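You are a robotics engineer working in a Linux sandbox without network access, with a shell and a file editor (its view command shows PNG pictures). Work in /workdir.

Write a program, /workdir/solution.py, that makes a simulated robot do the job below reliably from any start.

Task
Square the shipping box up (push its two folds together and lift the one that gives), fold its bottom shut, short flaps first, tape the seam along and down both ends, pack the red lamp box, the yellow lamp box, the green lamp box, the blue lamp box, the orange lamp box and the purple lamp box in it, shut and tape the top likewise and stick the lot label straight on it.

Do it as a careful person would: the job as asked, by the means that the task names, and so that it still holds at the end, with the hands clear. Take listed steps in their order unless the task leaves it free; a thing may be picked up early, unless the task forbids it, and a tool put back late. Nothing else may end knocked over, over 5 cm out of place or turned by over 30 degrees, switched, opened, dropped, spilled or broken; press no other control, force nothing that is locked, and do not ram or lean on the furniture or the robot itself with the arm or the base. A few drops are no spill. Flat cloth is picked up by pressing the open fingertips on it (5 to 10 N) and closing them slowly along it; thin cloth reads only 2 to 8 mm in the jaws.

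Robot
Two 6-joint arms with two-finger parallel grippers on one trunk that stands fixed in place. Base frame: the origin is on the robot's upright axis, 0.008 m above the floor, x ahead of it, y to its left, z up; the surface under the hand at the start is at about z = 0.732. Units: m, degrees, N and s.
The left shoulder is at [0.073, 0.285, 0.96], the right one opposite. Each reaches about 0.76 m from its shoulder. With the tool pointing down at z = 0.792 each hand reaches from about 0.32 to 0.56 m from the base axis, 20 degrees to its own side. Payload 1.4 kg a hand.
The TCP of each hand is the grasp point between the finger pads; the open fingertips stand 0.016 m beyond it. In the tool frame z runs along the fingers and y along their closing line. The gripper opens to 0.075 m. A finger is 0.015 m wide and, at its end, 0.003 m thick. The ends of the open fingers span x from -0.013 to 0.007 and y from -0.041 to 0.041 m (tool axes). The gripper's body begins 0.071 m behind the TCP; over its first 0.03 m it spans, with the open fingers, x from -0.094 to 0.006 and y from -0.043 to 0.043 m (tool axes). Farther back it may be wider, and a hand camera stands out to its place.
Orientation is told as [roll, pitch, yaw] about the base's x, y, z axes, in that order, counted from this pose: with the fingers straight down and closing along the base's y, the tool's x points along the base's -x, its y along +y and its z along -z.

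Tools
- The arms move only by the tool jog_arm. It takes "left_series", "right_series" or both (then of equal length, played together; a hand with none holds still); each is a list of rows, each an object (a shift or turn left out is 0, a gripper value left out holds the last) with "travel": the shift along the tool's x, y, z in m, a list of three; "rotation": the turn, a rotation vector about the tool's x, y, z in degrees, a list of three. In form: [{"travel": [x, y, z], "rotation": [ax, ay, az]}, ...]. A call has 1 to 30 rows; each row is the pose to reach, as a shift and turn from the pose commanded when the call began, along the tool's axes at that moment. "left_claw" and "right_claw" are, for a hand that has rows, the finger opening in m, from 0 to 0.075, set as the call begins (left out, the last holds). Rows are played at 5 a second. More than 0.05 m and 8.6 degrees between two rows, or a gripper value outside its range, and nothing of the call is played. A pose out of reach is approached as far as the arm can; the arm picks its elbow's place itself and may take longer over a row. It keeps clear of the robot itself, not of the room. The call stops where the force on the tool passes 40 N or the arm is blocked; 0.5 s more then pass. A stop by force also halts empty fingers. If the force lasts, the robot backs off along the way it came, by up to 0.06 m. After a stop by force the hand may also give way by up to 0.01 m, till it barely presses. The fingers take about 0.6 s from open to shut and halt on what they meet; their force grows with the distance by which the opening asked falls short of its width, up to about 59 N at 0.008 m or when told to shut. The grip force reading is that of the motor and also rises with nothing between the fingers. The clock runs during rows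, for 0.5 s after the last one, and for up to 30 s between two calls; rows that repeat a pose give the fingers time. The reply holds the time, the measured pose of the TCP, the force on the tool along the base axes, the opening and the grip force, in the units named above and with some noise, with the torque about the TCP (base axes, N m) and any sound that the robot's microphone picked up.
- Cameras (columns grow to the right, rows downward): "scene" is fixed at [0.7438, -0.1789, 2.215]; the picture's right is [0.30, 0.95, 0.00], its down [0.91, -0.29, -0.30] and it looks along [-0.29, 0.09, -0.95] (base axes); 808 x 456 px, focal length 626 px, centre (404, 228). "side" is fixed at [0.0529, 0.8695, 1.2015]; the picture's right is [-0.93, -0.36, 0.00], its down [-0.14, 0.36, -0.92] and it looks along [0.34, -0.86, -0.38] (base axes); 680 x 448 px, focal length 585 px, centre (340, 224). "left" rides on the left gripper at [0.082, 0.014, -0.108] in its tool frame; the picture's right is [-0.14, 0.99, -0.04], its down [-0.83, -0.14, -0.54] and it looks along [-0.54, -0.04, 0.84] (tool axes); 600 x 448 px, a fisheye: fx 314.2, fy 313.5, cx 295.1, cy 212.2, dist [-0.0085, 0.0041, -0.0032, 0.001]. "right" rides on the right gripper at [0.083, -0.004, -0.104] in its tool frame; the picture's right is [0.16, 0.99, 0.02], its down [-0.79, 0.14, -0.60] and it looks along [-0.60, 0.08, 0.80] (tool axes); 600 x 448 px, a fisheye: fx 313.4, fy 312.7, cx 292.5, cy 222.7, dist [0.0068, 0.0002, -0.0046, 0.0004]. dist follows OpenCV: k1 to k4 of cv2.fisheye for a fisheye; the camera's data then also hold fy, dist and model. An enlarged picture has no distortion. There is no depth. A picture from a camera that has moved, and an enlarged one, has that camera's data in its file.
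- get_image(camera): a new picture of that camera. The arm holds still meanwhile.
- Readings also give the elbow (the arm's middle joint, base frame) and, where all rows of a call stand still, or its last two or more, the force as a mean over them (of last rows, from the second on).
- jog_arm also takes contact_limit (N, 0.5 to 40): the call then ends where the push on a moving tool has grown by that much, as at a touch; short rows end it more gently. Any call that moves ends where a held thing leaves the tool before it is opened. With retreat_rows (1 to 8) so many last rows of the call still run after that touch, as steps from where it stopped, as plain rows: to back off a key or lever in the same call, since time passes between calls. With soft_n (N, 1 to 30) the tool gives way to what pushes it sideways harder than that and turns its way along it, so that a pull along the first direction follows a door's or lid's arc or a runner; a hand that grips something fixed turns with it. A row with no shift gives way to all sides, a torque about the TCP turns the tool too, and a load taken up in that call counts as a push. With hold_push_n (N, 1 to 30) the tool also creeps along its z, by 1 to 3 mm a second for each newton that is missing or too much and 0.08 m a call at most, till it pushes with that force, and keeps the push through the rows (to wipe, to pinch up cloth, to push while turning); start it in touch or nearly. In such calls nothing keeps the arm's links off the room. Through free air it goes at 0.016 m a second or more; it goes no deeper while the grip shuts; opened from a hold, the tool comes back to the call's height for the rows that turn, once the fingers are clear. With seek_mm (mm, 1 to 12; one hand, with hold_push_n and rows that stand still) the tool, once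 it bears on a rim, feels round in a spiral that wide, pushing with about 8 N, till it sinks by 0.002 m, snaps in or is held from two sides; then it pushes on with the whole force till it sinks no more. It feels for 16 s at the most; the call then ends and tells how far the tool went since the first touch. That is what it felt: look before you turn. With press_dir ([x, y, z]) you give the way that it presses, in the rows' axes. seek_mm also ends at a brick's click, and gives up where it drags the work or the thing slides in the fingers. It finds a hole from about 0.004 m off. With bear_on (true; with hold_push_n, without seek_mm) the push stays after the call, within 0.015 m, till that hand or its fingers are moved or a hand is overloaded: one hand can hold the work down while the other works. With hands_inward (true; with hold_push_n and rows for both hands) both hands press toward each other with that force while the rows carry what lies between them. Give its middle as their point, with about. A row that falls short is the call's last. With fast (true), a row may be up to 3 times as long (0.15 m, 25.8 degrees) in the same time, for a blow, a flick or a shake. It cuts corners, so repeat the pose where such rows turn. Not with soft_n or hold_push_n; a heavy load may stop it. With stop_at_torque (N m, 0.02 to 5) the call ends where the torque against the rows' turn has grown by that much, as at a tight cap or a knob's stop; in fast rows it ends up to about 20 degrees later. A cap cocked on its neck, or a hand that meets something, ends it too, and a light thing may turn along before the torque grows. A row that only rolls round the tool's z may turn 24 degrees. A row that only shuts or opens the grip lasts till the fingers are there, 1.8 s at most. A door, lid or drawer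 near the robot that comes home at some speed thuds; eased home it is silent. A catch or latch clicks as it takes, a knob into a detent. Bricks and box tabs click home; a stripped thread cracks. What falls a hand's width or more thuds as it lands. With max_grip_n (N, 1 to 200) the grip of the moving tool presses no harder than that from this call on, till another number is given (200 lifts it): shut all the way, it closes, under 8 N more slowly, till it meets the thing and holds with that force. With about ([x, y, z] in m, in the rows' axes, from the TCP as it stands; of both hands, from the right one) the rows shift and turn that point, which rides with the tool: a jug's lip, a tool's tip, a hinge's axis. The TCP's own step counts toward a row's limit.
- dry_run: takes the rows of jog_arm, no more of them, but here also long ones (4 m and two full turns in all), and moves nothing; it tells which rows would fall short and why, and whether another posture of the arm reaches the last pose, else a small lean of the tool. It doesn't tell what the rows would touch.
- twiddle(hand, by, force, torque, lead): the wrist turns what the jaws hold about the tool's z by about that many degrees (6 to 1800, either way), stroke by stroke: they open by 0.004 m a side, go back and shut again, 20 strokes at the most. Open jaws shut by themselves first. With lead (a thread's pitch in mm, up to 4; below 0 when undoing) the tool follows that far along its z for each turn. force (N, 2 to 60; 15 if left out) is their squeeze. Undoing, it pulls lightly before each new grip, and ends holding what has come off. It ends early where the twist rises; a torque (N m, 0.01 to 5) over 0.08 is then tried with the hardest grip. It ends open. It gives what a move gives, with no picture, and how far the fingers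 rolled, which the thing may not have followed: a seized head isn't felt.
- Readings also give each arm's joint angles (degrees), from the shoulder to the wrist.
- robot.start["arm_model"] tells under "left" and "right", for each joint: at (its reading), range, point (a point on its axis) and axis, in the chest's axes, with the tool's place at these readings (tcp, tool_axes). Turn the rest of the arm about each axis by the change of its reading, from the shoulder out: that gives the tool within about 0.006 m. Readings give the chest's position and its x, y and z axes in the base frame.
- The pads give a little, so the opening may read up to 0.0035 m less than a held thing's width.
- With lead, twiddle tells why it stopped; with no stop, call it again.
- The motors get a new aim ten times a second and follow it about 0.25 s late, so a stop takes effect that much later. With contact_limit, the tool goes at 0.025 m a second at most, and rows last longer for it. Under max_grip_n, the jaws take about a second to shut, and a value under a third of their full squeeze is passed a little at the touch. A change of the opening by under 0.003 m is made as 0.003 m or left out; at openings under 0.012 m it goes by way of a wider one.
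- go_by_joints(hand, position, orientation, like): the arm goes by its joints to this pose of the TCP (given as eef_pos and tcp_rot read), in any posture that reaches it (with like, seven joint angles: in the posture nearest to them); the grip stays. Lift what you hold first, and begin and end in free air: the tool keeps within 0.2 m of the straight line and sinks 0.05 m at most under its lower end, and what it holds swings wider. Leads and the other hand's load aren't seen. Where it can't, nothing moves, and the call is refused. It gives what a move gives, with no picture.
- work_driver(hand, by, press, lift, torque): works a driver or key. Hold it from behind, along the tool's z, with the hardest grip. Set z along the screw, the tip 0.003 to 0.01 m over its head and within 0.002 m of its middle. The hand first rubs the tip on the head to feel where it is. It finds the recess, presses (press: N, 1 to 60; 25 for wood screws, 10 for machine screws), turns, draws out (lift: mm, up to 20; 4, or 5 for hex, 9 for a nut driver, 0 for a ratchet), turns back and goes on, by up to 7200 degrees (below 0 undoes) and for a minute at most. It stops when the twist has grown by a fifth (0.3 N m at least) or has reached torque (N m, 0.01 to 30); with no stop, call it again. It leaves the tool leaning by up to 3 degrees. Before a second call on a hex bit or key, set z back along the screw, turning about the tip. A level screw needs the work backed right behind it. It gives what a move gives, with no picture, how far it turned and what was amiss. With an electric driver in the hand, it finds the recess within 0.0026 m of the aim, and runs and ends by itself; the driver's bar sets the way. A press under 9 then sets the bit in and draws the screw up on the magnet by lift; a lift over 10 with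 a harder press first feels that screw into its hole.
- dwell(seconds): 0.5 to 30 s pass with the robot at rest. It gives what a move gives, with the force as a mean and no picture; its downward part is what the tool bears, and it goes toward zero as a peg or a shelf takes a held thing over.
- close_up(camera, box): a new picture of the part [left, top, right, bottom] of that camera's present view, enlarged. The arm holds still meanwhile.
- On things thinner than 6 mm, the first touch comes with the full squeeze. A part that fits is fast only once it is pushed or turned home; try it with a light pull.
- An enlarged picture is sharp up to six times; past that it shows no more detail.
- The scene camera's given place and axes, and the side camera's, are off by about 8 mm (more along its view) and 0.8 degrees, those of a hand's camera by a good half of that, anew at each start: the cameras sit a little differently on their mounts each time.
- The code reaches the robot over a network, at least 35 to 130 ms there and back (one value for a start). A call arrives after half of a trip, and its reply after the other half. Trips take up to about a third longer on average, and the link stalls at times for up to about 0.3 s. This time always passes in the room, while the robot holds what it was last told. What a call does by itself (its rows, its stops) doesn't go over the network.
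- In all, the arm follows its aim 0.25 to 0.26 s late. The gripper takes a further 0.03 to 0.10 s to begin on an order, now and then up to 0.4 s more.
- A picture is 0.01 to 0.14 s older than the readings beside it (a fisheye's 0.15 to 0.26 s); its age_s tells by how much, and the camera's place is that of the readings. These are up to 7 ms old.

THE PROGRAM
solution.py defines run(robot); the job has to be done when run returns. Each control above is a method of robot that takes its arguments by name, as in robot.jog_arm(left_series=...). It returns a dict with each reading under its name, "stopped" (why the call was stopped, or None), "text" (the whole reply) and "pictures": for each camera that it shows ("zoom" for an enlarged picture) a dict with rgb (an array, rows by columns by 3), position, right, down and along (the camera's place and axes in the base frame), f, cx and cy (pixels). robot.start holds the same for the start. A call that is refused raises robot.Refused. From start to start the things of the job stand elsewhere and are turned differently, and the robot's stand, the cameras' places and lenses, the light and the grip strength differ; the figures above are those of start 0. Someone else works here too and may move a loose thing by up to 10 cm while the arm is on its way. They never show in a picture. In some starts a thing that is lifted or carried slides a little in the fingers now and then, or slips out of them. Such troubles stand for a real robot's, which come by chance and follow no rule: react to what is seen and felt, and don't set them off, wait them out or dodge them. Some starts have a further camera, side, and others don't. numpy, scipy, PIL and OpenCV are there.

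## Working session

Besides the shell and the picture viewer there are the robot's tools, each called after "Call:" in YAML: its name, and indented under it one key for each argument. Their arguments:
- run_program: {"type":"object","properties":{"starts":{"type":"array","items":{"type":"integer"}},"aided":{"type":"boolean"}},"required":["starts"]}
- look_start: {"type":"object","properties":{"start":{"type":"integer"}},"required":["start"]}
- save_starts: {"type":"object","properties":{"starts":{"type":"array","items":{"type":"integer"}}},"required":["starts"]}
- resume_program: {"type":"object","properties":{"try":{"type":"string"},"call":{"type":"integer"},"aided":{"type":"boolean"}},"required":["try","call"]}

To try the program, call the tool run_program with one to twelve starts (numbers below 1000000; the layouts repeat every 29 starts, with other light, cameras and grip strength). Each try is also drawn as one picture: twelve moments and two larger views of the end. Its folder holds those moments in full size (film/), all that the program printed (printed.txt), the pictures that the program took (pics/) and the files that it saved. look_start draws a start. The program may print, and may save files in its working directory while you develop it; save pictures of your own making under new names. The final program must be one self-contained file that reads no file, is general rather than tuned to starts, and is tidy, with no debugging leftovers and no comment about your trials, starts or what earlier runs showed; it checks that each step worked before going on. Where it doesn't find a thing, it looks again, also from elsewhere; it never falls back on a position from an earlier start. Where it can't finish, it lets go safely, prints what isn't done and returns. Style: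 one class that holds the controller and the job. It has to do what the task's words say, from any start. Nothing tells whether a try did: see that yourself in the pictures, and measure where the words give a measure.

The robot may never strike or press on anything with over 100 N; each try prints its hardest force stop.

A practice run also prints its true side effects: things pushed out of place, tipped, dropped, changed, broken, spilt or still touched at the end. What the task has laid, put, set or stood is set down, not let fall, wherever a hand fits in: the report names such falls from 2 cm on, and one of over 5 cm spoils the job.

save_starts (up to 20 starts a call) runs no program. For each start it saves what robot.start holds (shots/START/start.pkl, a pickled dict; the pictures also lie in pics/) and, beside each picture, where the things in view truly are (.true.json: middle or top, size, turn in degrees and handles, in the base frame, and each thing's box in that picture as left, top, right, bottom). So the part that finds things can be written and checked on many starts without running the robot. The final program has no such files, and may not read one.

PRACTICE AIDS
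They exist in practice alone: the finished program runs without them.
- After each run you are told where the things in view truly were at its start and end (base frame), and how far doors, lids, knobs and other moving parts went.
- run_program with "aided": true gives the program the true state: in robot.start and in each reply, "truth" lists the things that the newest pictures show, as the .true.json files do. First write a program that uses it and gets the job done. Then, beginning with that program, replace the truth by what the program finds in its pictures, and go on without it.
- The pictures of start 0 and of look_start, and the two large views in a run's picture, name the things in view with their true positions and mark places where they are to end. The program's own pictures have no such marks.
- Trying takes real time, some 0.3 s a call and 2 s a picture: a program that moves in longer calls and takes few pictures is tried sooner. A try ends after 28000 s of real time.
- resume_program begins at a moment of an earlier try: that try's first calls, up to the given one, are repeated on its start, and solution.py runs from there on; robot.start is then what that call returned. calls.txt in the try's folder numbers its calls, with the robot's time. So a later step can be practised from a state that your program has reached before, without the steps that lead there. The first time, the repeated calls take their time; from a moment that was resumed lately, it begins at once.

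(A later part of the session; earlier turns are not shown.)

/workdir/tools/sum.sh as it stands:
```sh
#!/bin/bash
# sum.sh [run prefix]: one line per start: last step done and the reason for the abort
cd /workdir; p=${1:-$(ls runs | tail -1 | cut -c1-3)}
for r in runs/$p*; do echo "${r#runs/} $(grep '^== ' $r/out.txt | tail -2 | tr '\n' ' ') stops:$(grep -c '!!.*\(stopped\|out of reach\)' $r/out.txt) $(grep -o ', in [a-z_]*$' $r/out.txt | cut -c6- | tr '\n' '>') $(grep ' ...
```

Call:
run_program:
  starts: [126,134,116,146,147,154,161,164,166,169,170,172]
  aided: true

```text
start 126: the program ran to its end; ended at 458 s after 223 calls; force stops 0; side effects: small carton back bottom is still touched; sc gun is still touched; small carton front bottom is still touched; picture: runs/123_start126/film.png
truly, at the start (base frame, m): red lamp box middle [0.346, -0.217, 0.775], turned 84.0 degrees; shipping box inside top [0.373, 0.165, 0.811], turned -112.0 degrees; yellow lamp box middle [0.43, -0.211, 0.775], turned -143.0 degrees; green lamp box middle [0.424, -0.406, 0.775], turned -8.0 degrees; blue lamp box middle [0.454, -0.281, 0.775], turned -24.0 degrees; orange lamp box middle [0.378, -0.344, 0.775], turned 153.0 degrees; purple lamp box middle [0.572, -0.337, 0.775], turned 121.0 degrees; lot label middle [0.335, 0.534, 0.808], turned -76.0 degrees; shipping box back bottom flap middle [0.275, 0.043, 0.743], turned to 0.0 degrees (shut 90.0, open 0.0); shipping box right bottom flap middle [0.265, 0.009, 0.737], turned to -0.0 degrees (shut 90.0, open 0.0); shipping box back wall middle [0.362, 0.008, 0.743], turned to 178.0 degrees (shut 90.0, open 0.0); shipping box right wall middle [0.348, -0.025, 0.737], turned to 2.0 degrees (shut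 90.0, open 0.0); shipping box front bottom flap middle [0.332, 0.182, 0.734], turned to 0.0 degrees (shut 90.0, open 0.0); shipping box back top flap middle [0.449, -0.028, 0.743], turned to 0.0 degrees (shut 90.0, open 0.0); shipping box right top flap middle [0.432, -0.059, 0.737], turned to -0.0 degrees (shut 90.0, open 0.0); shipping box left bottom flap middle [0.349, 0.213, 0.741], turned to 0.0 degrees (shut 90.0, open 0.0)
truly, at the end (base frame, m): shipping box middle [0.36, 0.034, 0.864], turned -77.0 degrees; red lamp box middle [0.35, -0.217, 0.775], turned 83.0 degrees; shipping box inside top [0.435, 0.052, 0.914], turned -77.0 degrees; yellow lamp box middle [0.343, -0.444, 0.775], turned -149.0 degrees; green lamp box middle [0.424, -0.406, 0.775], turned -8.0 degrees; blue lamp box middle [0.454, -0.281, 0.775], turned -24.0 degrees; orange lamp box middle [0.378, -0.344, 0.775], turned 153.0 degrees; purple lamp box middle [0.572, -0.337, 0.775], turned 121.0 degrees; lot label middle [0.335, 0.534, 0.808], turned -76.0 degrees; shipping box back bottom flap middle [0.474, 0.054, 0.919], turned to 90.3 degrees (shut 90.0, open 0.0); shipping box front bottom flap middle [0.397, 0.043, 0.921], turned to 88.6 degrees (shut 90.0, open 0.0); shipping box right bottom flap middle [0.454, -0.023, 0.916], turned to 90.0 degrees (shut 90.0, open 0.0); blue tape gun middle [0.469, 0.375, 0.797], turned 86.0 degrees; shipping box left bottom flap middle [0.417, 0.12, 0.916], turned to 90.0 degrees (shut 90.0, open 0.0); shipping box back wall middle [0.511, 0.063, 0.864], turned to 92.5 degrees (shut 90.0, open 0.0); shipping box right wall middle [0.461, -0.06, 0.864], turned to 87.5 degrees (shut 90.0, open 0.0)
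truly, parts that move: shipping box back bottom flap turns from 90 (shut) to 0 (open) degrees: 0 at the start, -11.3 to 90.3 on the way, 90.3 at the end; shipping box right bottom flap turns from 90 (shut) to 0 (open) degrees: -0 at the start, -0 to 104.4 on the way, 90 at the end; shipping box back wall turns from 90 (shut) to 0 (open) degrees: 178 at the start, 45 to 178 on the way, 92.5 at the end; shipping box right wall turns from 90 (shut) to 0 (open) degrees: 2 at the start, 2 to 135 on the way, 87.5 at the end; shipping box front bottom flap turns from 90 (shut) to 0 (open) degrees: 0 at the start, -6.2 to 90.3 on the way, 88.6 at the end; shipping box back top flap turns from 90 (shut) to 0 (open) degrees: 0 at the start, 0 to 0 on the way, 0 at the end; shipping box right top flap turns from 90 (shut) to 0 (open) degrees: -0 at the start, -0 to -0 on the way, -0 at the end; shipping box left bottom flap turns from 90 (shut) to 0 (open) degrees: 0 at the start, 0 to 107.7 on the way, 90 at the end

start 134: the program ran to its end; ended at 1115 s after 519 calls; force stops 0; side effects: none; picture: runs/123_start134/film.png
truly, at the start (base frame, m): shipping box middle [0.55, 0.106, 0.75], turned -106.0 degrees; red lamp box middle [0.498, -0.291, 0.791], turned -108.0 degrees; shipping box inside top [0.502, 0.12, 0.827], turned -106.0 degrees; yellow lamp box middle [0.398, -0.292, 0.791], turned -76.0 degrees; green lamp box middle [0.352, -0.22, 0.791], turned -98.0 degrees; blue lamp box middle [0.435, -0.175, 0.791], turned -139.0 degrees; orange lamp box middle [0.328, -0.353, 0.791], turned 1.0 degrees; purple lamp box middle [0.334, -0.421, 0.791], turned -109.0 degrees; lot label middle [0.476, 0.53, 0.823], turned -75.0 degrees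; shipping box back bottom flap middle [0.418, -0.012, 0.759], turned to 0.0 degrees (shut 90.0, open 0.0); shipping box right bottom flap middle [0.412, -0.047, 0.753], turned to -0.0 degrees (shut 90.0, open 0.0); shipping box front bottom flap middle [0.459, 0.132, 0.75], turned to 0.0 degrees (shut 90.0, open 0.0); shipping box left bottom flap middle [0.473, 0.165, 0.757], turned to 0.0 degrees (shut 90.0, open 0.0); shipping box back wall middle [0.508, -0.038, 0.759], turned to 178.0 degrees (shut 90.0, open 0.0); shipping box left wall middle [0.559, 0.14, 0.757], turned to 2.0 degrees (shut 90.0, open 0.0); shipping box back top flap middle [0.598, -0.064, 0.759], turned to 0.0 degrees (shut 90.0, open 0.0)
truly, at the end (base frame, m): shipping box middle [0.507, 0.111, 0.806], turned -61.0 degrees; red lamp box middle [0.446, 0.148, 0.798], turned -62.0 degrees; shipping box inside top [0.44, 0.074, 0.756], turned -61.0 degrees; yellow lamp box middle [0.513, 0.035, 0.798], turned 28.0 degrees; green lamp box middle [0.479, 0.097, 0.794], turned -60.0 degrees; blue lamp box middle [0.39, 0.122, 0.798], turned -152.0 degrees; orange lamp box middle [0.459, 0.007, 0.798], turned -151.0 degrees; purple lamp box middle [0.423, 0.067, 0.794], turned 30.0 degrees; lot label middle [0.473, 0.091, 0.863], turned -151.0 degrees; shipping box left top flap middle [0.406, 0.137, 0.858], turned to 89.9 degrees (shut 90.0, open 0.0); shipping box left wall middle [0.386, 0.17, 0.806], turned to 88.6 degrees (shut 90.0, open 0.0); packing tape roll middle [0.534, -0.518, 0.771], turned -16.0 degrees
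truly, parts that move: shipping box back bottom flap turns from 90 (shut) to 0 (open) degrees: 0 at the start, -11.2 to 90.3 on the way, 90 at the end; shipping box right bottom flap turns from 90 (shut) to 0 (open) degrees: -0 at the start, -0 to 107.4 on the way, 89.7 at the end; shipping box front bottom flap turns from 90 (shut) to 0 (open) degrees: 0 at the start, -4.7 to 90.3 on the way, 90 at the end; shipping box left bottom flap turns from 90 (shut) to 0 (open) degrees: 0 at the start, 0 to 113.3 on the way, 89.7 at the end; shipping box back wall turns from 90 (shut) to 0 (open) degrees: 178 at the start, 45 to 178 on the way, 91.4 at the end; shipping box left wall turns from 90 (shut) to 0 (open) degrees: 2 at the start, 2 to 135 on the way, 88.6 at the end; shipping box back top flap turns from 90 (shut) to 0 (open) degrees: 0 at the start, -5 to 90.3 on the way, 90.2 at the end; shipping box left top flap turns from 90 (shut) to 0 (open) degrees: 0 at the start, 0 to 96.9 on the way, 89.9 at the end

start 116: the program ran to its end; ended at 1067 s after 531 calls; force stops 0; side effects: none; picture: runs/123_start116/film.png
truly, at the start (base frame, m): shipping box middle [0.376, 0.024, 0.733], turned -95.0 degrees; red lamp box middle [0.451, -0.425, 0.774], turned 109.0 degrees; shipping box inside top [0.327, 0.028, 0.81], turned -95.0 degrees; yellow lamp box middle [0.371, -0.567, 0.774], turned -118.0 degrees; green lamp box middle [0.291, -0.366, 0.774], turned -100.0 degrees; blue lamp box middle [0.374, -0.293, 0.774], turned -75.0 degrees; orange lamp box middle [0.566, -0.272, 0.774], turned 73.0 degrees; purple lamp box middle [0.455, -0.336, 0.774], turned -155.0 degrees; lot label middle [0.386, 0.468, 0.806], turned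 -91.0 degrees; shipping box back bottom flap middle [0.271, -0.118, 0.742], turned to 0.0 degrees (shut 90.0, open 0.0); shipping box front bottom flap middle [0.283, 0.032, 0.733], turned to 0.0 degrees (shut 90.0, open 0.0); shipping box left bottom flap middle [0.289, 0.066, 0.74], turned to 0.0 degrees (shut 90.0, open 0.0); shipping box right bottom flap middle [0.272, -0.153, 0.736], turned to -0.0 degrees (shut 90.0, open 0.0); shipping box back wall middle [0.364, -0.125, 0.742], turned to 178.0 degrees (shut 90.0, open 0.0); shipping box left wall middle [0.379, 0.059, 0.74], turned to 2.0 degrees (shut 90.0, open 0.0); shipping box right wall middle [0.361, -0.16, 0.736], turned to 2.0 degrees (shut 90.0, open 0.0)
truly, at the end (base frame, m): shipping box middle [0.53, -0.036, 0.789], turned -69.0 degrees; red lamp box middle [0.483, 0.012, 0.781], turned 22.0 degrees; shipping box inside top [0.458, -0.064, 0.739], turned -69.0 degrees; yellow lamp box middle [0.534, -0.117, 0.781], turned 21.0 degrees; green lamp box middle [0.508, -0.048, 0.777], turned -69.0 degrees; blue lamp box middle [0.423, -0.008, 0.781], turned 109.0 degrees; orange lamp box middle [0.471, -0.136, 0.781], turned -161.0 degrees; purple lamp box middle [0.447, -0.071, 0.778], turned -70.0 degrees; lot label middle [0.493, -0.05, 0.847], turned -159.0 degrees; shipping box back top flap middle [0.424, -0.082, 0.844], turned to 90.2 degrees (shut 90.0, open 0.0); shipping box back wall middle [0.388, -0.096, 0.789], turned to 91.7 degrees (shut 90.0, open 0.0); shipping box right top flap middle [0.485, -0.135, 0.841], turned to 89.9 degrees (shut 90.0, open 0.0); shipping box right wall middle [0.5, -0.17, 0.789], turned to 88.3 degrees (shut 90.0, open 0.0); shipping box left top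 flap middle [0.433, 0.003, 0.841], turned to 89.9 degrees (shut 90.0, open 0.0); shipping box front top flap middle [0.494, -0.05, 0.844], turned to 90.2 degrees (shut 90.0, open 0.0); label feeder middle [0.423, 0.467, 0.769], turned -91.0 degrees
truly, parts that move: shipping box back bottom flap turns from 90 (shut) to 0 (open) degrees: 0 at the start, -10.5 to 90.3 on the way, 90 at the end; shipping box front bottom flap turns from 90 (shut) to 0 (open) degrees: 0 at the start, -6.3 to 90.3 on the way, 90 at the end; shipping box left bottom flap turns from 90 (shut) to 0 (open) degrees: 0 at the start, 0 to 109.2 on the way, 89.7 at the end; shipping box right bottom flap turns from 90 (shut) to 0 (open) degrees: -0 at the start, -0 to 108.2 on the way, 89.8 at the end; shipping box back wall turns from 90 (shut) to 0 (open) degrees: 178 at the start, 45 to 178 on the way, 91.7 at the end; shipping box left wall turns from 90 (shut) to 0 (open) degrees: 2 at the start, 2 to 135 on the way, 88.3 at the end; shipping box right wall turns from 90 (shut) to 0 (open) degrees: 2 at the start, 2 to 91.7 on the way, 88.3 at the end; shipping box back top flap turns from 90 (shut) to 0 (open) degrees: 0 at the start, -9.7 to 90.3 on the way, 90.2 at the end

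start 146: the program ran to its end; ended at 1105 s after 533 calls; force stops 0; side effects: none; picture: runs/123_start146/film.png
truly, at the start (base frame, m): red lamp box middle [0.44, -0.463, 0.78], turned -162.0 degrees; shipping box inside top [0.399, 0.007, 0.816], turned -78.0 degrees; yellow lamp box middle [0.415, -0.3, 0.78], turned 118.0 degrees; green lamp box middle [0.693, -0.321, 0.78], turned -69.0 degrees; blue lamp box middle [0.608, -0.332, 0.78], turned 47.0 degrees; orange lamp box middle [0.518, -0.373, 0.78], turned -122.0 degrees; purple lamp box middle [0.526, -0.454, 0.78], turned 157.0 degrees; lot label middle [0.416, 0.466, 0.813], turned -91.0 degrees; shipping box left bottom flap middle [0.353, 0.033, 0.746], turned to 0.0 degrees (shut 90.0, open 0.0); shipping box front bottom flap middle [0.356, -0.002, 0.74], turned to 0.0 degrees (shut 90.0, open 0.0); shipping box left wall middle [0.441, 0.051, 0.746], turned to 2.0 degrees (shut 90.0, open 0.0); shipping box back bottom flap middle [0.386, -0.149, 0.749], turned to 0.0 degrees (shut 90.0, open 0.0); shipping box right bottom flap middle [0.397, -0.183, 0.742], turned to -0.0 degrees (shut 90.0, open 0.0); shipping box back wall middle [0.478, -0.13, 0.749], turned to 178.0 degrees (shut 90.0, open 0.0); shipping box right wall middle [0.485, -0.165, 0.742], turned to 2.0 degrees (shut 90.0, open 0.0); shipping box left top flap middle [0.529, 0.069, 0.746], turned to 0.0 degrees (shut 90.0, open 0.0)
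truly, at the end (base frame, m): shipping box middle [0.522, 0.018, 0.795], turned -64.0 degrees; red lamp box middle [0.459, 0.058, 0.787], turned 116.0 degrees; shipping box inside top [0.453, -0.016, 0.746], turned -64.0 degrees; yellow lamp box middle [0.523, -0.061, 0.787], turned -64.0 degrees; green lamp box middle [0.494, 0.002, 0.783], turned 117.0 degrees; blue lamp box middle [0.409, 0.033, 0.787], turned 26.0 degrees; orange lamp box middle [0.468, -0.087, 0.787], turned 117.0 degrees; purple lamp box middle [0.437, -0.026, 0.783], turned 27.0 degrees; lot label middle [0.486, 0.0, 0.853], turned -153.0 degrees; label feeder middle [0.454, 0.465, 0.775], turned -91.0 degrees
truly, parts that move: shipping box left bottom flap turns from 90 (shut) to 0 (open) degrees: 0 at the start, 0 to 113.4 on the way, 89.7 at the end; shipping box front bottom flap turns from 90 (shut) to 0 (open) degrees: 0 at the start, -4.8 to 90.3 on the way, 90 at the end; shipping box left wall turns from 90 (shut) to 0 (open) degrees: 2 at the start, 2 to 135 on the way, 88.1 at the end; shipping box back bottom flap turns from 90 (shut) to 0 (open) degrees: 0 at the start, -5.1 to 90.3 on the way, 90 at the end; shipping box right bottom flap turns from 90 (shut) to 0 (open) degrees: -0 at the start, -0 to 107.8 on the way, 89.7 at the end; shipping box back wall turns from 90 (shut) to 0 (open) degrees: 178 at the start, 45 to 178 on the way, 91.9 at the end; shipping box right wall turns from 90 (shut) to 0 (open) degrees: 2 at the start, 2 to 135 on the way, 88.1 at the end; shipping box left top flap turns from 90 (shut) to 0 (open) degrees: 0 at the start, 0 to 98.3 on the way, 89.9 at the end

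start 147: the program ran to its end; ended at 1159 s after 546 calls; force stops 0; side effects: none; picture: runs/123_start147/film.png
truly, at the start (base frame, m): shipping box middle [0.429, 0.145, 0.745], turned -77.0 degrees; red lamp box middle [0.451, -0.41, 0.785], turned 179.0 degrees; shipping box inside top [0.38, 0.134, 0.822], turned -77.0 degrees; yellow lamp box middle [0.359, -0.21, 0.785], turned 90.0 degrees; green lamp box middle [0.455, -0.294, 0.785], turned -42.0 degrees; blue lamp box middle [0.486, -0.196, 0.785], turned 94.0 degrees; orange lamp box middle [0.569, -0.193, 0.785], turned -45.0 degrees; purple lamp box middle [0.582, -0.324, 0.785], turned -174.0 degrees; lot label middle [0.554, 0.525, 0.818], turned -90.0 degrees; shipping box front bottom flap middle [0.337, 0.125, 0.745], turned to 0.0 degrees (shut 90.0, open 0.0); shipping box left bottom flap middle [0.333, 0.16, 0.752], turned to 0.0 degrees (shut 90.0, open 0.0); shipping box back bottom flap middle [0.371, -0.022, 0.754], turned to 0.0 degrees (shut 90.0, open 0.0); shipping box right bottom flap middle [0.382, -0.055, 0.748], turned to -0.0 degrees (shut 90.0, open 0.0); shipping box left wall middle [0.421, 0.18, 0.752], turned to 2.0 degrees (shut 90.0, open 0.0); shipping box back wall middle [0.462, -0.001, 0.754], turned to 178.0 degrees (shut 90.0, open 0.0); shipping box right wall middle [0.47, -0.035, 0.748], turned to 2.0 degrees (shut 90.0, open 0.0)
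truly, at the end (base frame, m): shipping box middle [0.522, 0.089, 0.801], turned -66.0 degrees; red lamp box middle [0.467, 0.137, 0.793], turned 112.0 degrees; shipping box inside top [0.452, 0.058, 0.751], turned -66.0 degrees; yellow lamp box middle [0.522, 0.013, 0.793], turned -159.0 degrees; green lamp box middle [0.496, 0.078, 0.789], turned 115.0 degrees; blue lamp box middle [0.409, 0.111, 0.793], turned 111.0 degrees; orange lamp box middle [0.467, -0.011, 0.793], turned 112.0 degrees; purple lamp box middle [0.435, 0.051, 0.789], turned 113.0 degrees; lot label middle [0.494, 0.074, 0.858], turned -156.0 degrees; packing tape roll middle [0.552, -0.494, 0.767], turned 50.0 degrees; shipping box left top flap middle [0.424, 0.124, 0.853], turned to 89.8 degrees (shut 90.0, open 0.0); shipping box left wall middle [0.408, 0.159, 0.801], turned to 88.5 degrees (shut 90.0, open 0.0)
truly, parts that move: shipping box front bottom flap turns from 90 (shut) to 0 (open) degrees: 0 at the start, -4.6 to 90.3 on the way, 90 at the end; shipping box left bottom flap turns from 90 (shut) to 0 (open) degrees: 0 at the start, 0 to 108.6 on the way, 89.7 at the end; shipping box back bottom flap turns from 90 (shut) to 0 (open) degrees: 0 at the start, -7.7 to 90.3 on the way, 90 at the end; shipping box right bottom flap turns from 90 (shut) to 0 (open) degrees: -0 at the start, -0 to 109.5 on the way, 89.8 at the end; shipping box left wall turns from 90 (shut) to 0 (open) degrees: 2 at the start, 2 to 135 on the way, 88.5 at the end; shipping box back wall turns from 90 (shut) to 0 (open) degrees: 178 at the start, 45 to 178 on the way, 91.5 at the end; shipping box right wall turns from 90 (shut) to 0 (open) degrees: 2 at the start, 2 to 91.7 on the way, 88.5 at the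 end; shipping box left top flap turns from 90 (shut) to 0 (open) degrees: 0 at the start, 0 to 96.9 on the way, 89.8 at the end

start 154: the program ran to its end; ended at 1033 s after 505 calls; force stops 0; side effects: none; picture: runs/123_start154/film.png
truly, at the start (base frame, m): shipping box middle [0.418, 0.145, 0.733], turned -81.0 degrees; red lamp box middle [0.509, -0.266, 0.775], turned 134.0 degrees; shipping box inside top [0.369, 0.137, 0.81], turned -81.0 degrees; yellow lamp box middle [0.475, -0.203, 0.775], turned -90.0 degrees; green lamp box middle [0.56, -0.38, 0.775], turned -119.0 degrees; blue lamp box middle [0.39, -0.312, 0.775], turned 142.0 degrees; orange lamp box middle [0.37, -0.236, 0.775], turned 73.0 degrees; purple lamp box middle [0.366, -0.42, 0.775], turned 151.0 degrees; lot label middle [0.544, 0.537, 0.806], turned -80.0 degrees; shipping box back bottom flap middle [0.348, -0.018, 0.742], turned to 0.0 degrees (shut 90.0, open 0.0); shipping box front bottom flap middle [0.325, 0.13, 0.733], turned to 0.0 degrees (shut 90.0, open 0.0); shipping box left bottom flap middle [0.323, 0.166, 0.74], turned to 0.0 degrees (shut 90.0, open 0.0); shipping box back wall middle [0.441, -0.003, 0.742], turned to 178.0 degrees (shut 90.0, open 0.0); shipping box left wall middle [0.412, 0.18, 0.74], turned to 2.0 degrees (shut 90.0, open 0.0); shipping box back top flap middle [0.534, 0.011, 0.742], turned to 0.0 degrees (shut 90.0, open 0.0); shipping box front top flap middle [0.51, 0.16, 0.733], turned to 0.0 degrees (shut 90.0, open 0.0)
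truly, at the end (base frame, m): shipping box middle [0.536, 0.078, 0.789], turned -67.0 degrees; red lamp box middle [0.478, 0.126, 0.782], turned 112.0 degrees; shipping box inside top [0.466, 0.048, 0.739], turned -67.0 degrees; yellow lamp box middle [0.536, 0.003, 0.782], turned 23.0 degrees; green lamp box middle [0.509, 0.066, 0.779], turned 114.0 degrees; blue lamp box middle [0.42, 0.104, 0.782], turned 112.0 degrees; orange lamp box middle [0.478, -0.022, 0.782], turned -158.0 degrees; purple lamp box middle [0.45, 0.042, 0.779], turned -67.0 degrees; lot label middle [0.505, 0.061, 0.846], turned -158.0 degrees
truly, parts that move: shipping box back bottom flap turns from 90 (shut) to 0 (open) degrees: 0 at the start, -6.7 to 90.3 on the way, 90 at the end; shipping box front bottom flap turns from 90 (shut) to 0 (open) degrees: 0 at the start, -2.7 to 90.3 on the way, 90 at the end; shipping box left bottom flap turns from 90 (shut) to 0 (open) degrees: 0 at the start, 0 to 108.4 on the way, 89.7 at the end; shipping box back wall turns from 90 (shut) to 0 (open) degrees: 178 at the start, 45 to 178 on the way, 91.3 at the end; shipping box left wall turns from 90 (shut) to 0 (open) degrees: 2 at the start, 2 to 135 on the way, 88.7 at the end; shipping box back top flap turns from 90 (shut) to 0 (open) degrees: 0 at the start, -6.5 to 90.3 on the way, 90.2 at the end; shipping box front top flap turns from 90 (shut) to 0 (open) degrees: 0 at the start, -1.4 to 90.3 on the way, 90.2 at the end; shipping box left top flap turns from 90 (shut) to 0 (open) degrees: 0 at the start, 0 to 95.7 on the way, 89.9 at the end

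start 161: the program ran to its end; ended at 1231 s after 559 calls; force stops 0; side effects: none; picture: runs/123_start161/film.png
truly, at the start (base frame, m): shipping box middle [0.458, 0.165, 0.748], turned -70.0 degrees; red lamp box middle [0.509, -0.27, 0.789], turned 140.0 degrees; shipping box inside top [0.412, 0.148, 0.825], turned -70.0 degrees; yellow lamp box middle [0.393, -0.291, 0.789], turned 3.0 degrees; green lamp box middle [0.585, -0.236, 0.789], turned -48.0 degrees; blue lamp box middle [0.571, -0.153, 0.789], turned 124.0 degrees; orange lamp box middle [0.437, -0.18, 0.789], turned 125.0 degrees; purple lamp box middle [0.373, -0.131, 0.789], turned -71.0 degrees; lot label middle [0.361, 0.6, 0.821], turned -93.0 degrees; shipping box front bottom flap middle [0.37, 0.133, 0.748], turned to 0.0 degrees (shut 90.0, open 0.0); shipping box left bottom flap middle [0.362, 0.167, 0.754], turned to 0.0 degrees (shut 90.0, open 0.0); shipping box back bottom flap middle [0.421, -0.008, 0.757], turned to 0.0 degrees (shut 90.0, open 0.0); shipping box right bottom flap middle [0.437, -0.04, 0.751], turned to -0.0 degrees (shut 90.0, open 0.0); shipping box left wall middle [0.446, 0.198, 0.754], turned to 2.0 degrees (shut 90.0, open 0.0); shipping box back wall middle [0.509, 0.024, 0.757], turned to 178.0 degrees (shut 90.0, open 0.0); shipping box left top flap middle [0.531, 0.229, 0.754], turned to 0.0 degrees (shut 90.0, open 0.0)
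truly, at the end (base frame, m): shipping box middle [0.518, 0.083, 0.804], turned -69.0 degrees; red lamp box middle [0.464, 0.133, 0.797], turned 108.0 degrees; shipping box inside top [0.446, 0.056, 0.754], turned -69.0 degrees; yellow lamp box middle [0.515, 0.006, 0.797], turned 109.0 degrees; green lamp box middle [0.491, 0.07, 0.793], turned -160.0 degrees; blue lamp box middle [0.406, 0.111, 0.797], turned -71.0 degrees; orange lamp box middle [0.451, -0.012, 0.797], turned 110.0 degrees; purple lamp box middle [0.427, 0.052, 0.793], turned -70.0 degrees; lot label middle [0.482, 0.069, 0.861], turned -159.0 degrees; shipping box left top flap middle [0.421, 0.124, 0.855], turned to 89.9 degrees (shut 90.0, open 0.0); shipping box left wall middle [0.407, 0.159, 0.804], turned to 89.0 degrees (shut 90.0, open 0.0)
truly, parts that move: shipping box front bottom flap turns from 90 (shut) to 0 (open) degrees: 0 at the start, -5.3 to 90.3 on the way, 90 at the end; shipping box left bottom flap turns from 90 (shut) to 0 (open) degrees: 0 at the start, 0 to 108.3 on the way, 89.7 at the end; shipping box back bottom flap turns from 90 (shut) to 0 (open) degrees: 0 at the start, -5.4 to 90.3 on the way, 90 at the end; shipping box right bottom flap turns from 90 (shut) to 0 (open) degrees: -0 at the start, -0 to 107.1 on the way, 89.7 at the end; shipping box left wall turns from 90 (shut) to 0 (open) degrees: 2 at the start, 2 to 135 on the way, 89 at the end; shipping box back wall turns from 90 (shut) to 0 (open) degrees: 178 at the start, 45 to 178 on the way, 91 at the end; shipping box left top flap turns from 90 (shut) to 0 (open) degrees: 0 at the start, 0 to 97.4 on the way, 89.9 at the end; shipping box front top flap turns from 90 (shut) to 0 (open) degrees: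 0 at the start, -0.3 to 90.3 on the way, 90.2 at the end

start 164: the program ran to its end; ended at 1085 s after 512 calls; force stops 0; side effects: none; picture: runs/123_start164/film.png
truly, at the start (base frame, m): shipping box middle [0.512, 0.002, 0.746], turned -84.0 degrees; red lamp box middle [0.445, -0.462, 0.786], turned 54.0 degrees; shipping box inside top [0.462, -0.004, 0.823], turned -84.0 degrees; yellow lamp box middle [0.437, -0.373, 0.786], turned 71.0 degrees; green lamp box middle [0.312, -0.394, 0.786], turned 83.0 degrees; blue lamp box middle [0.448, -0.301, 0.786], turned -23.0 degrees; orange lamp box middle [0.346, -0.309, 0.786], turned 55.0 degrees; purple lamp box middle [0.622, -0.303, 0.786], turned -88.0 degrees; lot label middle [0.392, 0.461, 0.819], turned -93.0 degrees; shipping box left bottom flap middle [0.418, 0.027, 0.753], turned to 0.0 degrees (shut 90.0, open 0.0); shipping box front bottom flap middle [0.418, -0.009, 0.746], turned to 0.0 degrees (shut 90.0, open 0.0); shipping box left wall middle [0.508, 0.036, 0.753], turned to 2.0 degrees (shut 90.0, open 0.0); shipping box back bottom flap middle [0.434, -0.158, 0.755], turned to 0.0 degrees (shut 90.0, open 0.0); shipping box right bottom flap middle [0.442, -0.192, 0.749], turned to -0.0 degrees (shut 90.0, open 0.0); shipping box back wall middle [0.528, -0.148, 0.755], turned to 178.0 degrees (shut 90.0, open 0.0); packing tape roll middle [0.519, -0.61, 0.767], turned 41.0 degrees
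truly, at the end (base frame, m): shipping box middle [0.508, 0.054, 0.802], turned -60.0 degrees; red lamp box middle [0.448, 0.093, 0.793], turned 28.0 degrees; shipping box inside top [0.441, 0.016, 0.752], turned -60.0 degrees; yellow lamp box middle [0.516, -0.024, 0.793], turned -63.0 degrees; green lamp box middle [0.481, 0.033, 0.79], turned 120.0 degrees; blue lamp box middle [0.391, 0.065, 0.793], turned -153.0 degrees; orange lamp box middle [0.461, -0.054, 0.793], turned -153.0 degrees; purple lamp box middle [0.423, 0.007, 0.79], turned -151.0 degrees; lot label middle [0.474, 0.035, 0.859], turned -150.0 degrees; label feeder middle [0.43, 0.459, 0.782], turned -93.0 degrees; shipping box left wall middle [0.386, 0.112, 0.802], turned to 89.1 degrees (shut 90.0, open 0.0); shipping box left top flap middle [0.406, 0.079, 0.854], turned to 89.9 degrees (shut 90.0, open 0.0)
truly, parts that move: shipping box left bottom flap turns from 90 (shut) to 0 (open) degrees: 0 at the start, 0 to 107.3 on the way, 89.7 at the end; shipping box front bottom flap turns from 90 (shut) to 0 (open) degrees: 0 at the start, -4.2 to 90.3 on the way, 90 at the end; shipping box left wall turns from 90 (shut) to 0 (open) degrees: 2 at the start, 2 to 135 on the way, 89.1 at the end; shipping box back bottom flap turns from 90 (shut) to 0 (open) degrees: 0 at the start, -5.9 to 90.3 on the way, 90 at the end; shipping box right bottom flap turns from 90 (shut) to 0 (open) degrees: -0 at the start, -0 to 107 on the way, 89.7 at the end; shipping box back wall turns from 90 (shut) to 0 (open) degrees: 178 at the start, 45 to 178 on the way, 90.9 at the end; shipping box left top flap turns from 90 (shut) to 0 (open) degrees: 0 at the start, 0 to 96.8 on the way, 89.9 at the end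; shipping box front top flap turns from 90 (shut) to 0 (open) degrees: 0 at the start, -2.4 to 90.3 on the way, 90.2 at the end

start 166: the program ran to its end; ended at 1121 s after 543 calls; force stops 0; side effects: none; picture: runs/123_start166/film.png
truly, at the start (base frame, m): shipping box middle [0.452, 0.175, 0.739], turned -85.0 degrees; red lamp box middle [0.458, -0.165, 0.78], turned 148.0 degrees; shipping box inside top [0.402, 0.17, 0.815], turned -85.0 degrees; yellow lamp box middle [0.374, -0.138, 0.78], turned 112.0 degrees; green lamp box middle [0.309, -0.271, 0.78], turned 2.0 degrees; blue lamp box middle [0.422, -0.228, 0.78], turned -78.0 degrees; orange lamp box middle [0.316, -0.38, 0.78], turned -110.0 degrees; purple lamp box middle [0.551, -0.207, 0.78], turned 60.0 degrees; lot label middle [0.471, 0.555, 0.812], turned -73.0 degrees; shipping box back bottom flap middle [0.372, 0.017, 0.748], turned to 0.0 degrees (shut 90.0, open 0.0); shipping box front bottom flap middle [0.358, 0.166, 0.739], turned to 0.0 degrees (shut 90.0, open 0.0); shipping box left bottom flap middle [0.359, 0.201, 0.745], turned to 0.0 degrees (shut 90.0, open 0.0); shipping box back wall middle [0.465, 0.025, 0.748], turned to 178.0 degrees (shut 90.0, open 0.0); shipping box left wall middle [0.449, 0.209, 0.745], turned to 2.0 degrees (shut 90.0, open 0.0); packing tape roll middle [0.488, -0.475, 0.761], turned 21.0 degrees; shipping box back top flap middle [0.559, 0.034, 0.748], turned to 0.0 degrees (shut 90.0, open 0.0)
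truly, at the end (base frame, m): shipping box middle [0.516, 0.102, 0.794], turned -68.0 degrees; red lamp box middle [0.466, 0.146, 0.787], turned -71.0 degrees; shipping box inside top [0.445, 0.073, 0.745], turned -68.0 degrees; yellow lamp box middle [0.517, 0.023, 0.787], turned 109.0 degrees; green lamp box middle [0.491, 0.086, 0.784], turned 20.0 degrees; blue lamp box middle [0.407, 0.129, 0.787], turned 107.0 degrees; orange lamp box middle [0.455, 0.003, 0.787], turned 19.0 degrees; purple lamp box middle [0.427, 0.065, 0.784], turned 20.0 degrees; lot label middle [0.48, 0.086, 0.852], turned -158.0 degrees; shipping box left top flap middle [0.419, 0.14, 0.846], turned to 89.9 degrees (shut 90.0, open 0.0); shipping box left wall middle [0.403, 0.175, 0.794], turned to 88.8 degrees (shut 90.0, open 0.0); shipping box right top flap middle [0.473, 0.003, 0.846], turned to 89.9 degrees (shut 90.0, open 0.0); shipping box back top flap middle [0.411, 0.056, 0.85], turned to 90.2 degrees (shut 90.0, open 0.0); shipping box back wall middle [0.375, 0.041, 0.794], turned to 91.2 degrees (shut 90.0, open 0.0); shipping box right wall middle [0.488, -0.032, 0.794], turned to 88.8 degrees (shut 90.0, open 0.0); blue tape gun middle [0.518, 0.386, 0.766], turned 47.0 degrees
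truly, parts that move: shipping box back bottom flap turns from 90 (shut) to 0 (open) degrees: 0 at the start, -6.4 to 90.3 on the way, 90 at the end; shipping box front bottom flap turns from 90 (shut) to 0 (open) degrees: 0 at the start, -4.3 to 90.3 on the way, 90 at the end; shipping box left bottom flap turns from 90 (shut) to 0 (open) degrees: 0 at the start, 0 to 110.8 on the way, 89.7 at the end; shipping box back wall turns from 90 (shut) to 0 (open) degrees: 178 at the start, 45 to 178 on the way, 91.2 at the end; shipping box left wall turns from 90 (shut) to 0 (open) degrees: 2 at the start, 2 to 135 on the way, 88.8 at the end; shipping box back top flap turns from 90 (shut) to 0 (open) degrees: 0 at the start, -10.2 to 90.3 on the way, 90.2 at the end; shipping box left top flap turns from 90 (shut) to 0 (open) degrees: 0 at the start, -0.1 to 98.7 on the way, 89.9 at the end; shipping box front top flap turns from 90 (shut) to 0 (open) degrees: 0 at the start, -3.3 to 90.3 on the way, 90.2 at the end

start 169: the program ran to its end; ended at 252 s after 125 calls; force stops 0; side effects: none; picture: runs/123_start169/film.png
truly, at the start (base frame, m): shipping box middle [0.407, 0.104, 0.749], turned -56.0 degrees; red lamp box middle [0.529, -0.314, 0.791], turned 161.0 degrees; shipping box inside top [0.366, 0.076, 0.826], turned -56.0 degrees; yellow lamp box middle [0.328, -0.181, 0.791], turned -52.0 degrees; green lamp box middle [0.443, -0.212, 0.791], turned -85.0 degrees; blue lamp box middle [0.44, -0.333, 0.791], turned -79.0 degrees; orange lamp box middle [0.356, -0.468, 0.791], turned 104.0 degrees; purple lamp box middle [0.333, -0.292, 0.791], turned -156.0 degrees; lot label middle [0.44, 0.53, 0.822], turned -79.0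 degrees; shipping box left bottom flap middle [0.313, 0.083, 0.756], turned to 0.0 degrees (shut 90.0, open 0.0); shipping box front bottom flap middle [0.329, 0.051, 0.749], turned to 0.0 degrees (shut 90.0, open 0.0); shipping box left wall middle [0.388, 0.133, 0.756], turned to 2.0 degrees (shut 90.0, open 0.0); shipping box back bottom flap middle [0.413, -0.073, 0.758], turned to 0.0 degrees (shut 90.0, open 0.0); shipping box right bottom flap middle [0.436, -0.1, 0.752], turned to -0.0 degrees (shut 90.0, open 0.0); shipping box back wall middle [0.491, -0.021, 0.758], turned to 178.0 degrees (shut 90.0, open 0.0); shipping box left top flap middle [0.462, 0.183, 0.756], turned to 0.0 degrees (shut 90.0, open 0.0)
truly, at the end (base frame, m): shipping box middle [0.418, 0.121, 0.749], turned -75.0 degrees; red lamp box middle [0.529, -0.314, 0.791], turned 161.0 degrees; shipping box inside top [0.37, 0.109, 0.826], turned -75.0 degrees; yellow lamp box middle [0.328, -0.181, 0.791], turned -52.0 degrees; green lamp box middle [0.443, -0.212, 0.791], turned -85.0 degrees; blue lamp box middle [0.44, -0.333, 0.791], turned -79.0 degrees; orange lamp box middle [0.356, -0.468, 0.791], turned 104.0 degrees; purple lamp box middle [0.333, -0.292, 0.791], turned -156.0 degrees; lot label middle [0.44, 0.53, 0.822], turned -79.0 degrees; shipping box right bottom flap middle [0.359, -0.007, 0.826], turned to -0.0 degrees (shut 90.0, open 0.0); shipping box back bottom flap middle [0.326, 0.102, 0.903], turned to -0.0 degrees (shut 90.0, open 0.0); shipping box right wall middle [0.446, 0.016, 0.826], turned to 91.7 degrees (shut 90.0, open 0.0); shipping box back wall middle [0.417, 0.126, 0.903], turned to 88.3 degrees (shut 90.0, open 0.0)
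truly, parts that move: shipping box left bottom flap turns from 90 (shut) to 0 (open) degrees: 0 at the start, 0 to 0 on the way, -0 at the end; shipping box front bottom flap turns from 90 (shut) to 0 (open) degrees: 0 at the start, 0 to 1 on the way, 1 at the end; shipping box left wall turns from 90 (shut) to 0 (open) degrees: 2 at the start, 2 to 135 on the way, 91.7 at the end; shipping box back bottom flap turns from 90 (shut) to 0 (open) degrees: 0 at the start, 0 to 0 on the way, -0 at the end; shipping box right bottom flap turns from 90 (shut) to 0 (open) degrees: -0 at the start, -0 to -0 on the way, -0 at the end; shipping box back wall turns from 90 (shut) to 0 (open) degrees: 178 at the start, 45 to 178 on the way, 88.3 at the end; shipping box left top flap turns from 90 (shut) to 0 (open) degrees: 0 at the start, 0 to 0.1 on the way, 0.1 at the end; shipping box front top flap turns from 90 (shut) to 0 (open) degrees: 0 at the start, 0 to 0.2 on the way, 0.2 at the end

start 170: the program ran to its end; ended at 1159 s after 560 calls; force stops 0; side effects: none; picture: runs/123_start170/film.png
truly, at the start (base frame, m): red lamp box middle [0.474, -0.3, 0.787], turned 140.0 degrees; shipping box inside top [0.365, 0.136, 0.822], turned -95.0 degrees; yellow lamp box middle [0.375, -0.303, 0.787], turned 31.0 degrees; green lamp box middle [0.611, -0.287, 0.787], turned 124.0 degrees; blue lamp box middle [0.523, -0.224, 0.787], turned 98.0 degrees; orange lamp box middle [0.46, -0.384, 0.787], turned 76.0 degrees; purple lamp box middle [0.351, -0.198, 0.787], turned 171.0 degrees; lot label middle [0.382, 0.511, 0.819], turned -81.0 degrees; shipping box back bottom flap middle [0.307, -0.009, 0.755], turned to 0.0 degrees (shut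 90.0, open 0.0); shipping box front bottom flap middle [0.321, 0.14, 0.746], turned to 0.0 degrees (shut 90.0, open 0.0); shipping box right bottom flap middle [0.307, -0.045, 0.748], turned to -0.0 degrees (shut 90.0, open 0.0); shipping box left bottom flap middle [0.328, 0.174, 0.752], turned to 0.0 degrees (shut 90.0, open 0.0); shipping box back wall middle [0.4, -0.018, 0.755], turned to 178.0 degrees (shut 90.0, open 0.0); shipping box left wall middle [0.418, 0.166, 0.752], turned to 2.0 degrees (shut 90.0, open 0.0); shipping box back top flap middle [0.493, -0.027, 0.755], turned to 0.0 degrees (shut 90.0, open 0.0); shipping box front top flap middle [0.508, 0.122, 0.746], turned to 0.0 degrees (shut 90.0, open 0.0)
truly, at the end (base frame, m): shipping box middle [0.484, 0.114, 0.801], turned -62.0 degrees; red lamp box middle [0.426, 0.162, 0.794], turned 115.0 degrees; shipping box inside top [0.416, 0.079, 0.752], turned -62.0 degrees; yellow lamp box middle [0.49, 0.039, 0.794], turned -153.0 degrees; green lamp box middle [0.457, 0.102, 0.79], turned 27.0 degrees; blue lamp box middle [0.37, 0.13, 0.794], turned -64.0 degrees; orange lamp box middle [0.432, 0.013, 0.794], turned -63.0 degrees; purple lamp box middle [0.4, 0.07, 0.791], turned -152.0 degrees; lot label middle [0.452, 0.092, 0.859], turned -152.0 degrees; shipping box left top flap middle [0.384, 0.143, 0.853], turned to 89.9 degrees (shut 90.0, open 0.0); shipping box left wall middle [0.365, 0.176, 0.801], turned to 88.6 degrees (shut 90.0, open 0.0)
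truly, parts that move: shipping box back bottom flap turns from 90 (shut) to 0 (open) degrees: 0 at the start, -10.1 to 90.3 on the way, 90 at the end; shipping box front bottom flap turns from 90 (shut) to 0 (open) degrees: 0 at the start, -5.7 to 90.3 on the way, 90 at the end; shipping box right bottom flap turns from 90 (shut) to 0 (open) degrees: -0 at the start, -0 to 108.2 on the way, 89.7 at the end; shipping box left bottom flap turns from 90 (shut) to 0 (open) degrees: 0 at the start, 0 to 109.2 on the way, 89.7 at the end; shipping box back wall turns from 90 (shut) to 0 (open) degrees: 178 at the start, 45 to 178 on the way, 91.4 at the end; shipping box left wall turns from 90 (shut) to 0 (open) degrees: 2 at the start, 2 to 135 on the way, 88.6 at the end; shipping box back top flap turns from 90 (shut) to 0 (open) degrees: 0 at the start, -5.3 to 90.3 on the way, 90.2 at the end; shipping box front top flap turns from 90 (shut) to 0 (open) degrees: 0 at the start, -0.4 to 90.3 on the way, 90.2 at the end

start 172: the program ran to its end; ended at 1117 s after 544 calls; force stops 0; side effects: none; picture: runs/123_start172/film.png
truly, at the start (base frame, m): red lamp box middle [0.367, -0.471, 0.774], turned 109.0 degrees; shipping box inside top [0.401, 0.137, 0.81], turned -85.0 degrees; yellow lamp box middle [0.318, -0.257, 0.774], turned -66.0 degrees; green lamp box middle [0.384, -0.158, 0.774], turned 149.0 degrees; blue lamp box middle [0.294, -0.392, 0.774], turned -113.0 degrees; orange lamp box middle [0.481, -0.243, 0.774], turned -67.0 degrees; purple lamp box middle [0.445, -0.394, 0.774], turned 94.0 degrees; lot label middle [0.357, 0.53, 0.806], turned -109.0 degrees; shipping box back bottom flap middle [0.369, -0.016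, 0.742], turned to 0.0 degrees (shut 90.0, open 0.0); shipping box front bottom flap middle [0.357, 0.133, 0.733], turned to 0.0 degrees (shut 90.0, open 0.0); shipping box left bottom flap middle [0.357, 0.169, 0.74], turned to 0.0 degrees (shut 90.0, open 0.0); shipping box back wall middle [0.463, -0.008, 0.742], turned to 178.0 degrees (shut 90.0, open 0.0); shipping box left wall middle [0.447, 0.176, 0.74], turned to 2.0 degrees (shut 90.0, open 0.0); shipping box back top flap middle [0.556, 0.0, 0.742], turned to -0.0 degrees (shut 90.0, open 0.0); packing tape roll middle [0.474, -0.518, 0.754], turned 3.0 degrees; shipping box front top flap middle [0.544, 0.149, 0.733], turned to 0.0 degrees (shut 90.0, open 0.0)
truly, at the end (base frame, m): shipping box middle [0.535, 0.08, 0.789], turned -72.0 degrees; red lamp box middle [0.489, 0.13, 0.782], turned 15.0 degrees; shipping box inside top [0.461, 0.057, 0.739], turned -72.0 degrees; yellow lamp box middle [0.529, 0.002, 0.782], turned 105.0 degrees; green lamp box middle [0.507, 0.07, 0.778], turned 106.0 degrees; blue lamp box middle [0.43, 0.109, 0.782], turned 104.0 degrees; orange lamp box middle [0.468, -0.012, 0.782], turned 104.0 degrees; purple lamp box middle [0.444, 0.053, 0.778], turned 106.0 degrees; lot label middle [0.499, 0.067, 0.846], turned -162.0 degrees; label feeder middle [0.392, 0.518, 0.769], turned -109.0 degrees; blue tape gun middle [0.44, 0.338, 0.76], turned 7.0 degrees; shipping box right top flap middle [0.484, -0.015, 0.841], turned to 89.8 degrees (shut 90.0, open 0.0); shipping box back top flap middle [0.425, 0.043, 0.844], turned to 90.1 degrees (shut 90.0, open 0.0); shipping box back wall middle [0.389, 0.031, 0.789], turned to 90.9 degrees (shut 90.0, open 0.0); shipping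 box left top flap middle [0.44, 0.126, 0.841], turned to 89.8 degrees (shut 90.0, open 0.0); shipping box left wall middle [0.428, 0.162, 0.789], turned to 89.1 degrees (shut 90.0, open 0.0)
truly, parts that move: shipping box back bottom flap turns from 90 (shut) to 0 (open) degrees: 0 at the start, -10.9 to 90.3 on the way, 90 at the end; shipping box front bottom flap turns from 90 (shut) to 0 (open) degrees: 0 at the start, -5.6 to 90.3 on the way, 90 at the end; shipping box left bottom flap turns from 90 (shut) to 0 (open) degrees: 0 at the start, 0 to 108.2 on the way, 89.7 at the end; shipping box back wall turns from 90 (shut) to 0 (open) degrees: 178 at the start, 45 to 178 on the way, 90.9 at the end; shipping box left wall turns from 90 (shut) to 0 (open) degrees: 2 at the start, 2 to 135 on the way, 89.1 at the end; shipping box back top flap turns from 90 (shut) to 0 (open) degrees: -0 at the start, -4.9 to 90.3 on the way, 90.1 at the end; shipping box front top flap turns from 90 (shut) to 0 (open) degrees: 0 at the start, -0.3 to 90.3 on the way, 90.2 at the end; shipping box left top flap turns from 90 (shut) to 0 (open) degrees: 0 at the start, 0 to 96.7 on the way, 89.8 at the end
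```

```bash
cd /workdir; bash tools/sum.sh | grep -v "s19.*stops:0"; grep -H "AGAIN\|FALLEN" runs/123_*/out.txt | sed 's/runs.//; s/.out.txt//' | cut -c1-150; sed -n '/== .* s5/,$p' runs/123_start126/out.txt | cut -c1-170 | grep -v "box \[" | head -14;  sed -n '/== .* s2/,$p' runs/123_start169/out.txt | cut -c1-170 | head -14; grep -h '!!.*stopped' runs/123_*/out.txt | cut -c1-120
```

```text
123_start126 == [186] t=385.9 s5 == [223] t=457.6 end  stops:2 set_down>travel>travel>play>expect> RuntimeError: a move was cut short: stopped in row 8 (left hand): the arm was blocked; the commanded pose is now the measured one
123_start169 == [123] t=229.8 s3 == [125] t=251.5 end  stops:1 main>see_through>stand_up>travel>travel>play> RuntimeError: a pose was out of reach
123_start170 == [560] t=1158.3 s19 == [560] t=1158.3 end  stops:1  
123_start116:   AGAIN: the tape gun keeps sliding in the fingers
123_start126:   FALLEN ('right', 'red') [ 0.3437 -0.2171  0.8331]
123_start170:   AGAIN: the tape gun keeps sliding in the fingers
123_start172:   AGAIN: the tape doesn't stick on the right end
== [186] t=385.9 s5
   done: fold its bottom shut cpu 2
   taping ease 0.4498108426514885 -0.8910065241883678
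   seat [0.0005 0.0002 0.     0.0276 0.7854 0.3416] 0.78
[215] reach (travel) -101.0 left [ 12.  42.  14. 131. 118. -87.]
   seat [ 0.0073 -0.0001  0.0001 -0.0663 -5.1655 -0.4117] 0.82
[221] !! the left wrist leant on something, up to 13 N
[221] !! stopped in row 8 (left hand): the arm was blocked; the commanded pose is now the measured one
[222] !! the left wrist leant on something, up to 5 N
ABORT ^^^^^^^^^^^^^^^^^
  File "solution.py", line 1220, in set_down
    self.travel(hand, self.grasp(load.name, place, load.hold, 0.04))
    ~~~~~~~~~~~^^^^^^^^^^^^^^^^^^^^^^^^^^^^^^^^^^^^^^^^^^^^^^^^^^^^^
  File "solution.py", line 2174, in travel
== [91] t=153.4 s2
   done: lay the tape gun ready cpu 16
   squaring place [  0.4273   0.1444 -77.1673] 2.7270510527672904
fold -0.0008
17 0.0197
[  0.4122   0.1384 -72.8329] [  0.4172   0.1235 -75.3014  91.3383]
  [123] squared T: [0.418, 0.121, 0.749] -75.0 0 in [0.37, 0.109, 0.826] th [91.7, 88.3] bb=0 lb=0 lt=0 rb=0

== [123] t=229.8 s3
   done: square the box up cpu 17
[124] !! left hand out of reach, approached as far as the arm can: row 11 (row 11: the arm can't take that pose from this posture; short by 0.021 m and 5.0 degrees)
ABORT , in main
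    t=time.process_time(); s.see_through(step); s.done=i+1; s.mark(f's{i+1}'); P('   done:',what,'cpu',round(time.process_time()-t))
                           ~~~~~~~~~~~~~^^^^^^
[108] !! stopped in row 3 (right hand): the held thing left the tool; the commanded pose is now the measured one
[221] !! stopped in row 8 (left hand): the arm was blocked; the commanded pose is now the measured one
 -16R -11[494] !! stopped in row 2 (right hand): the held thing left the tool; the commanded pose is now the measured on
```

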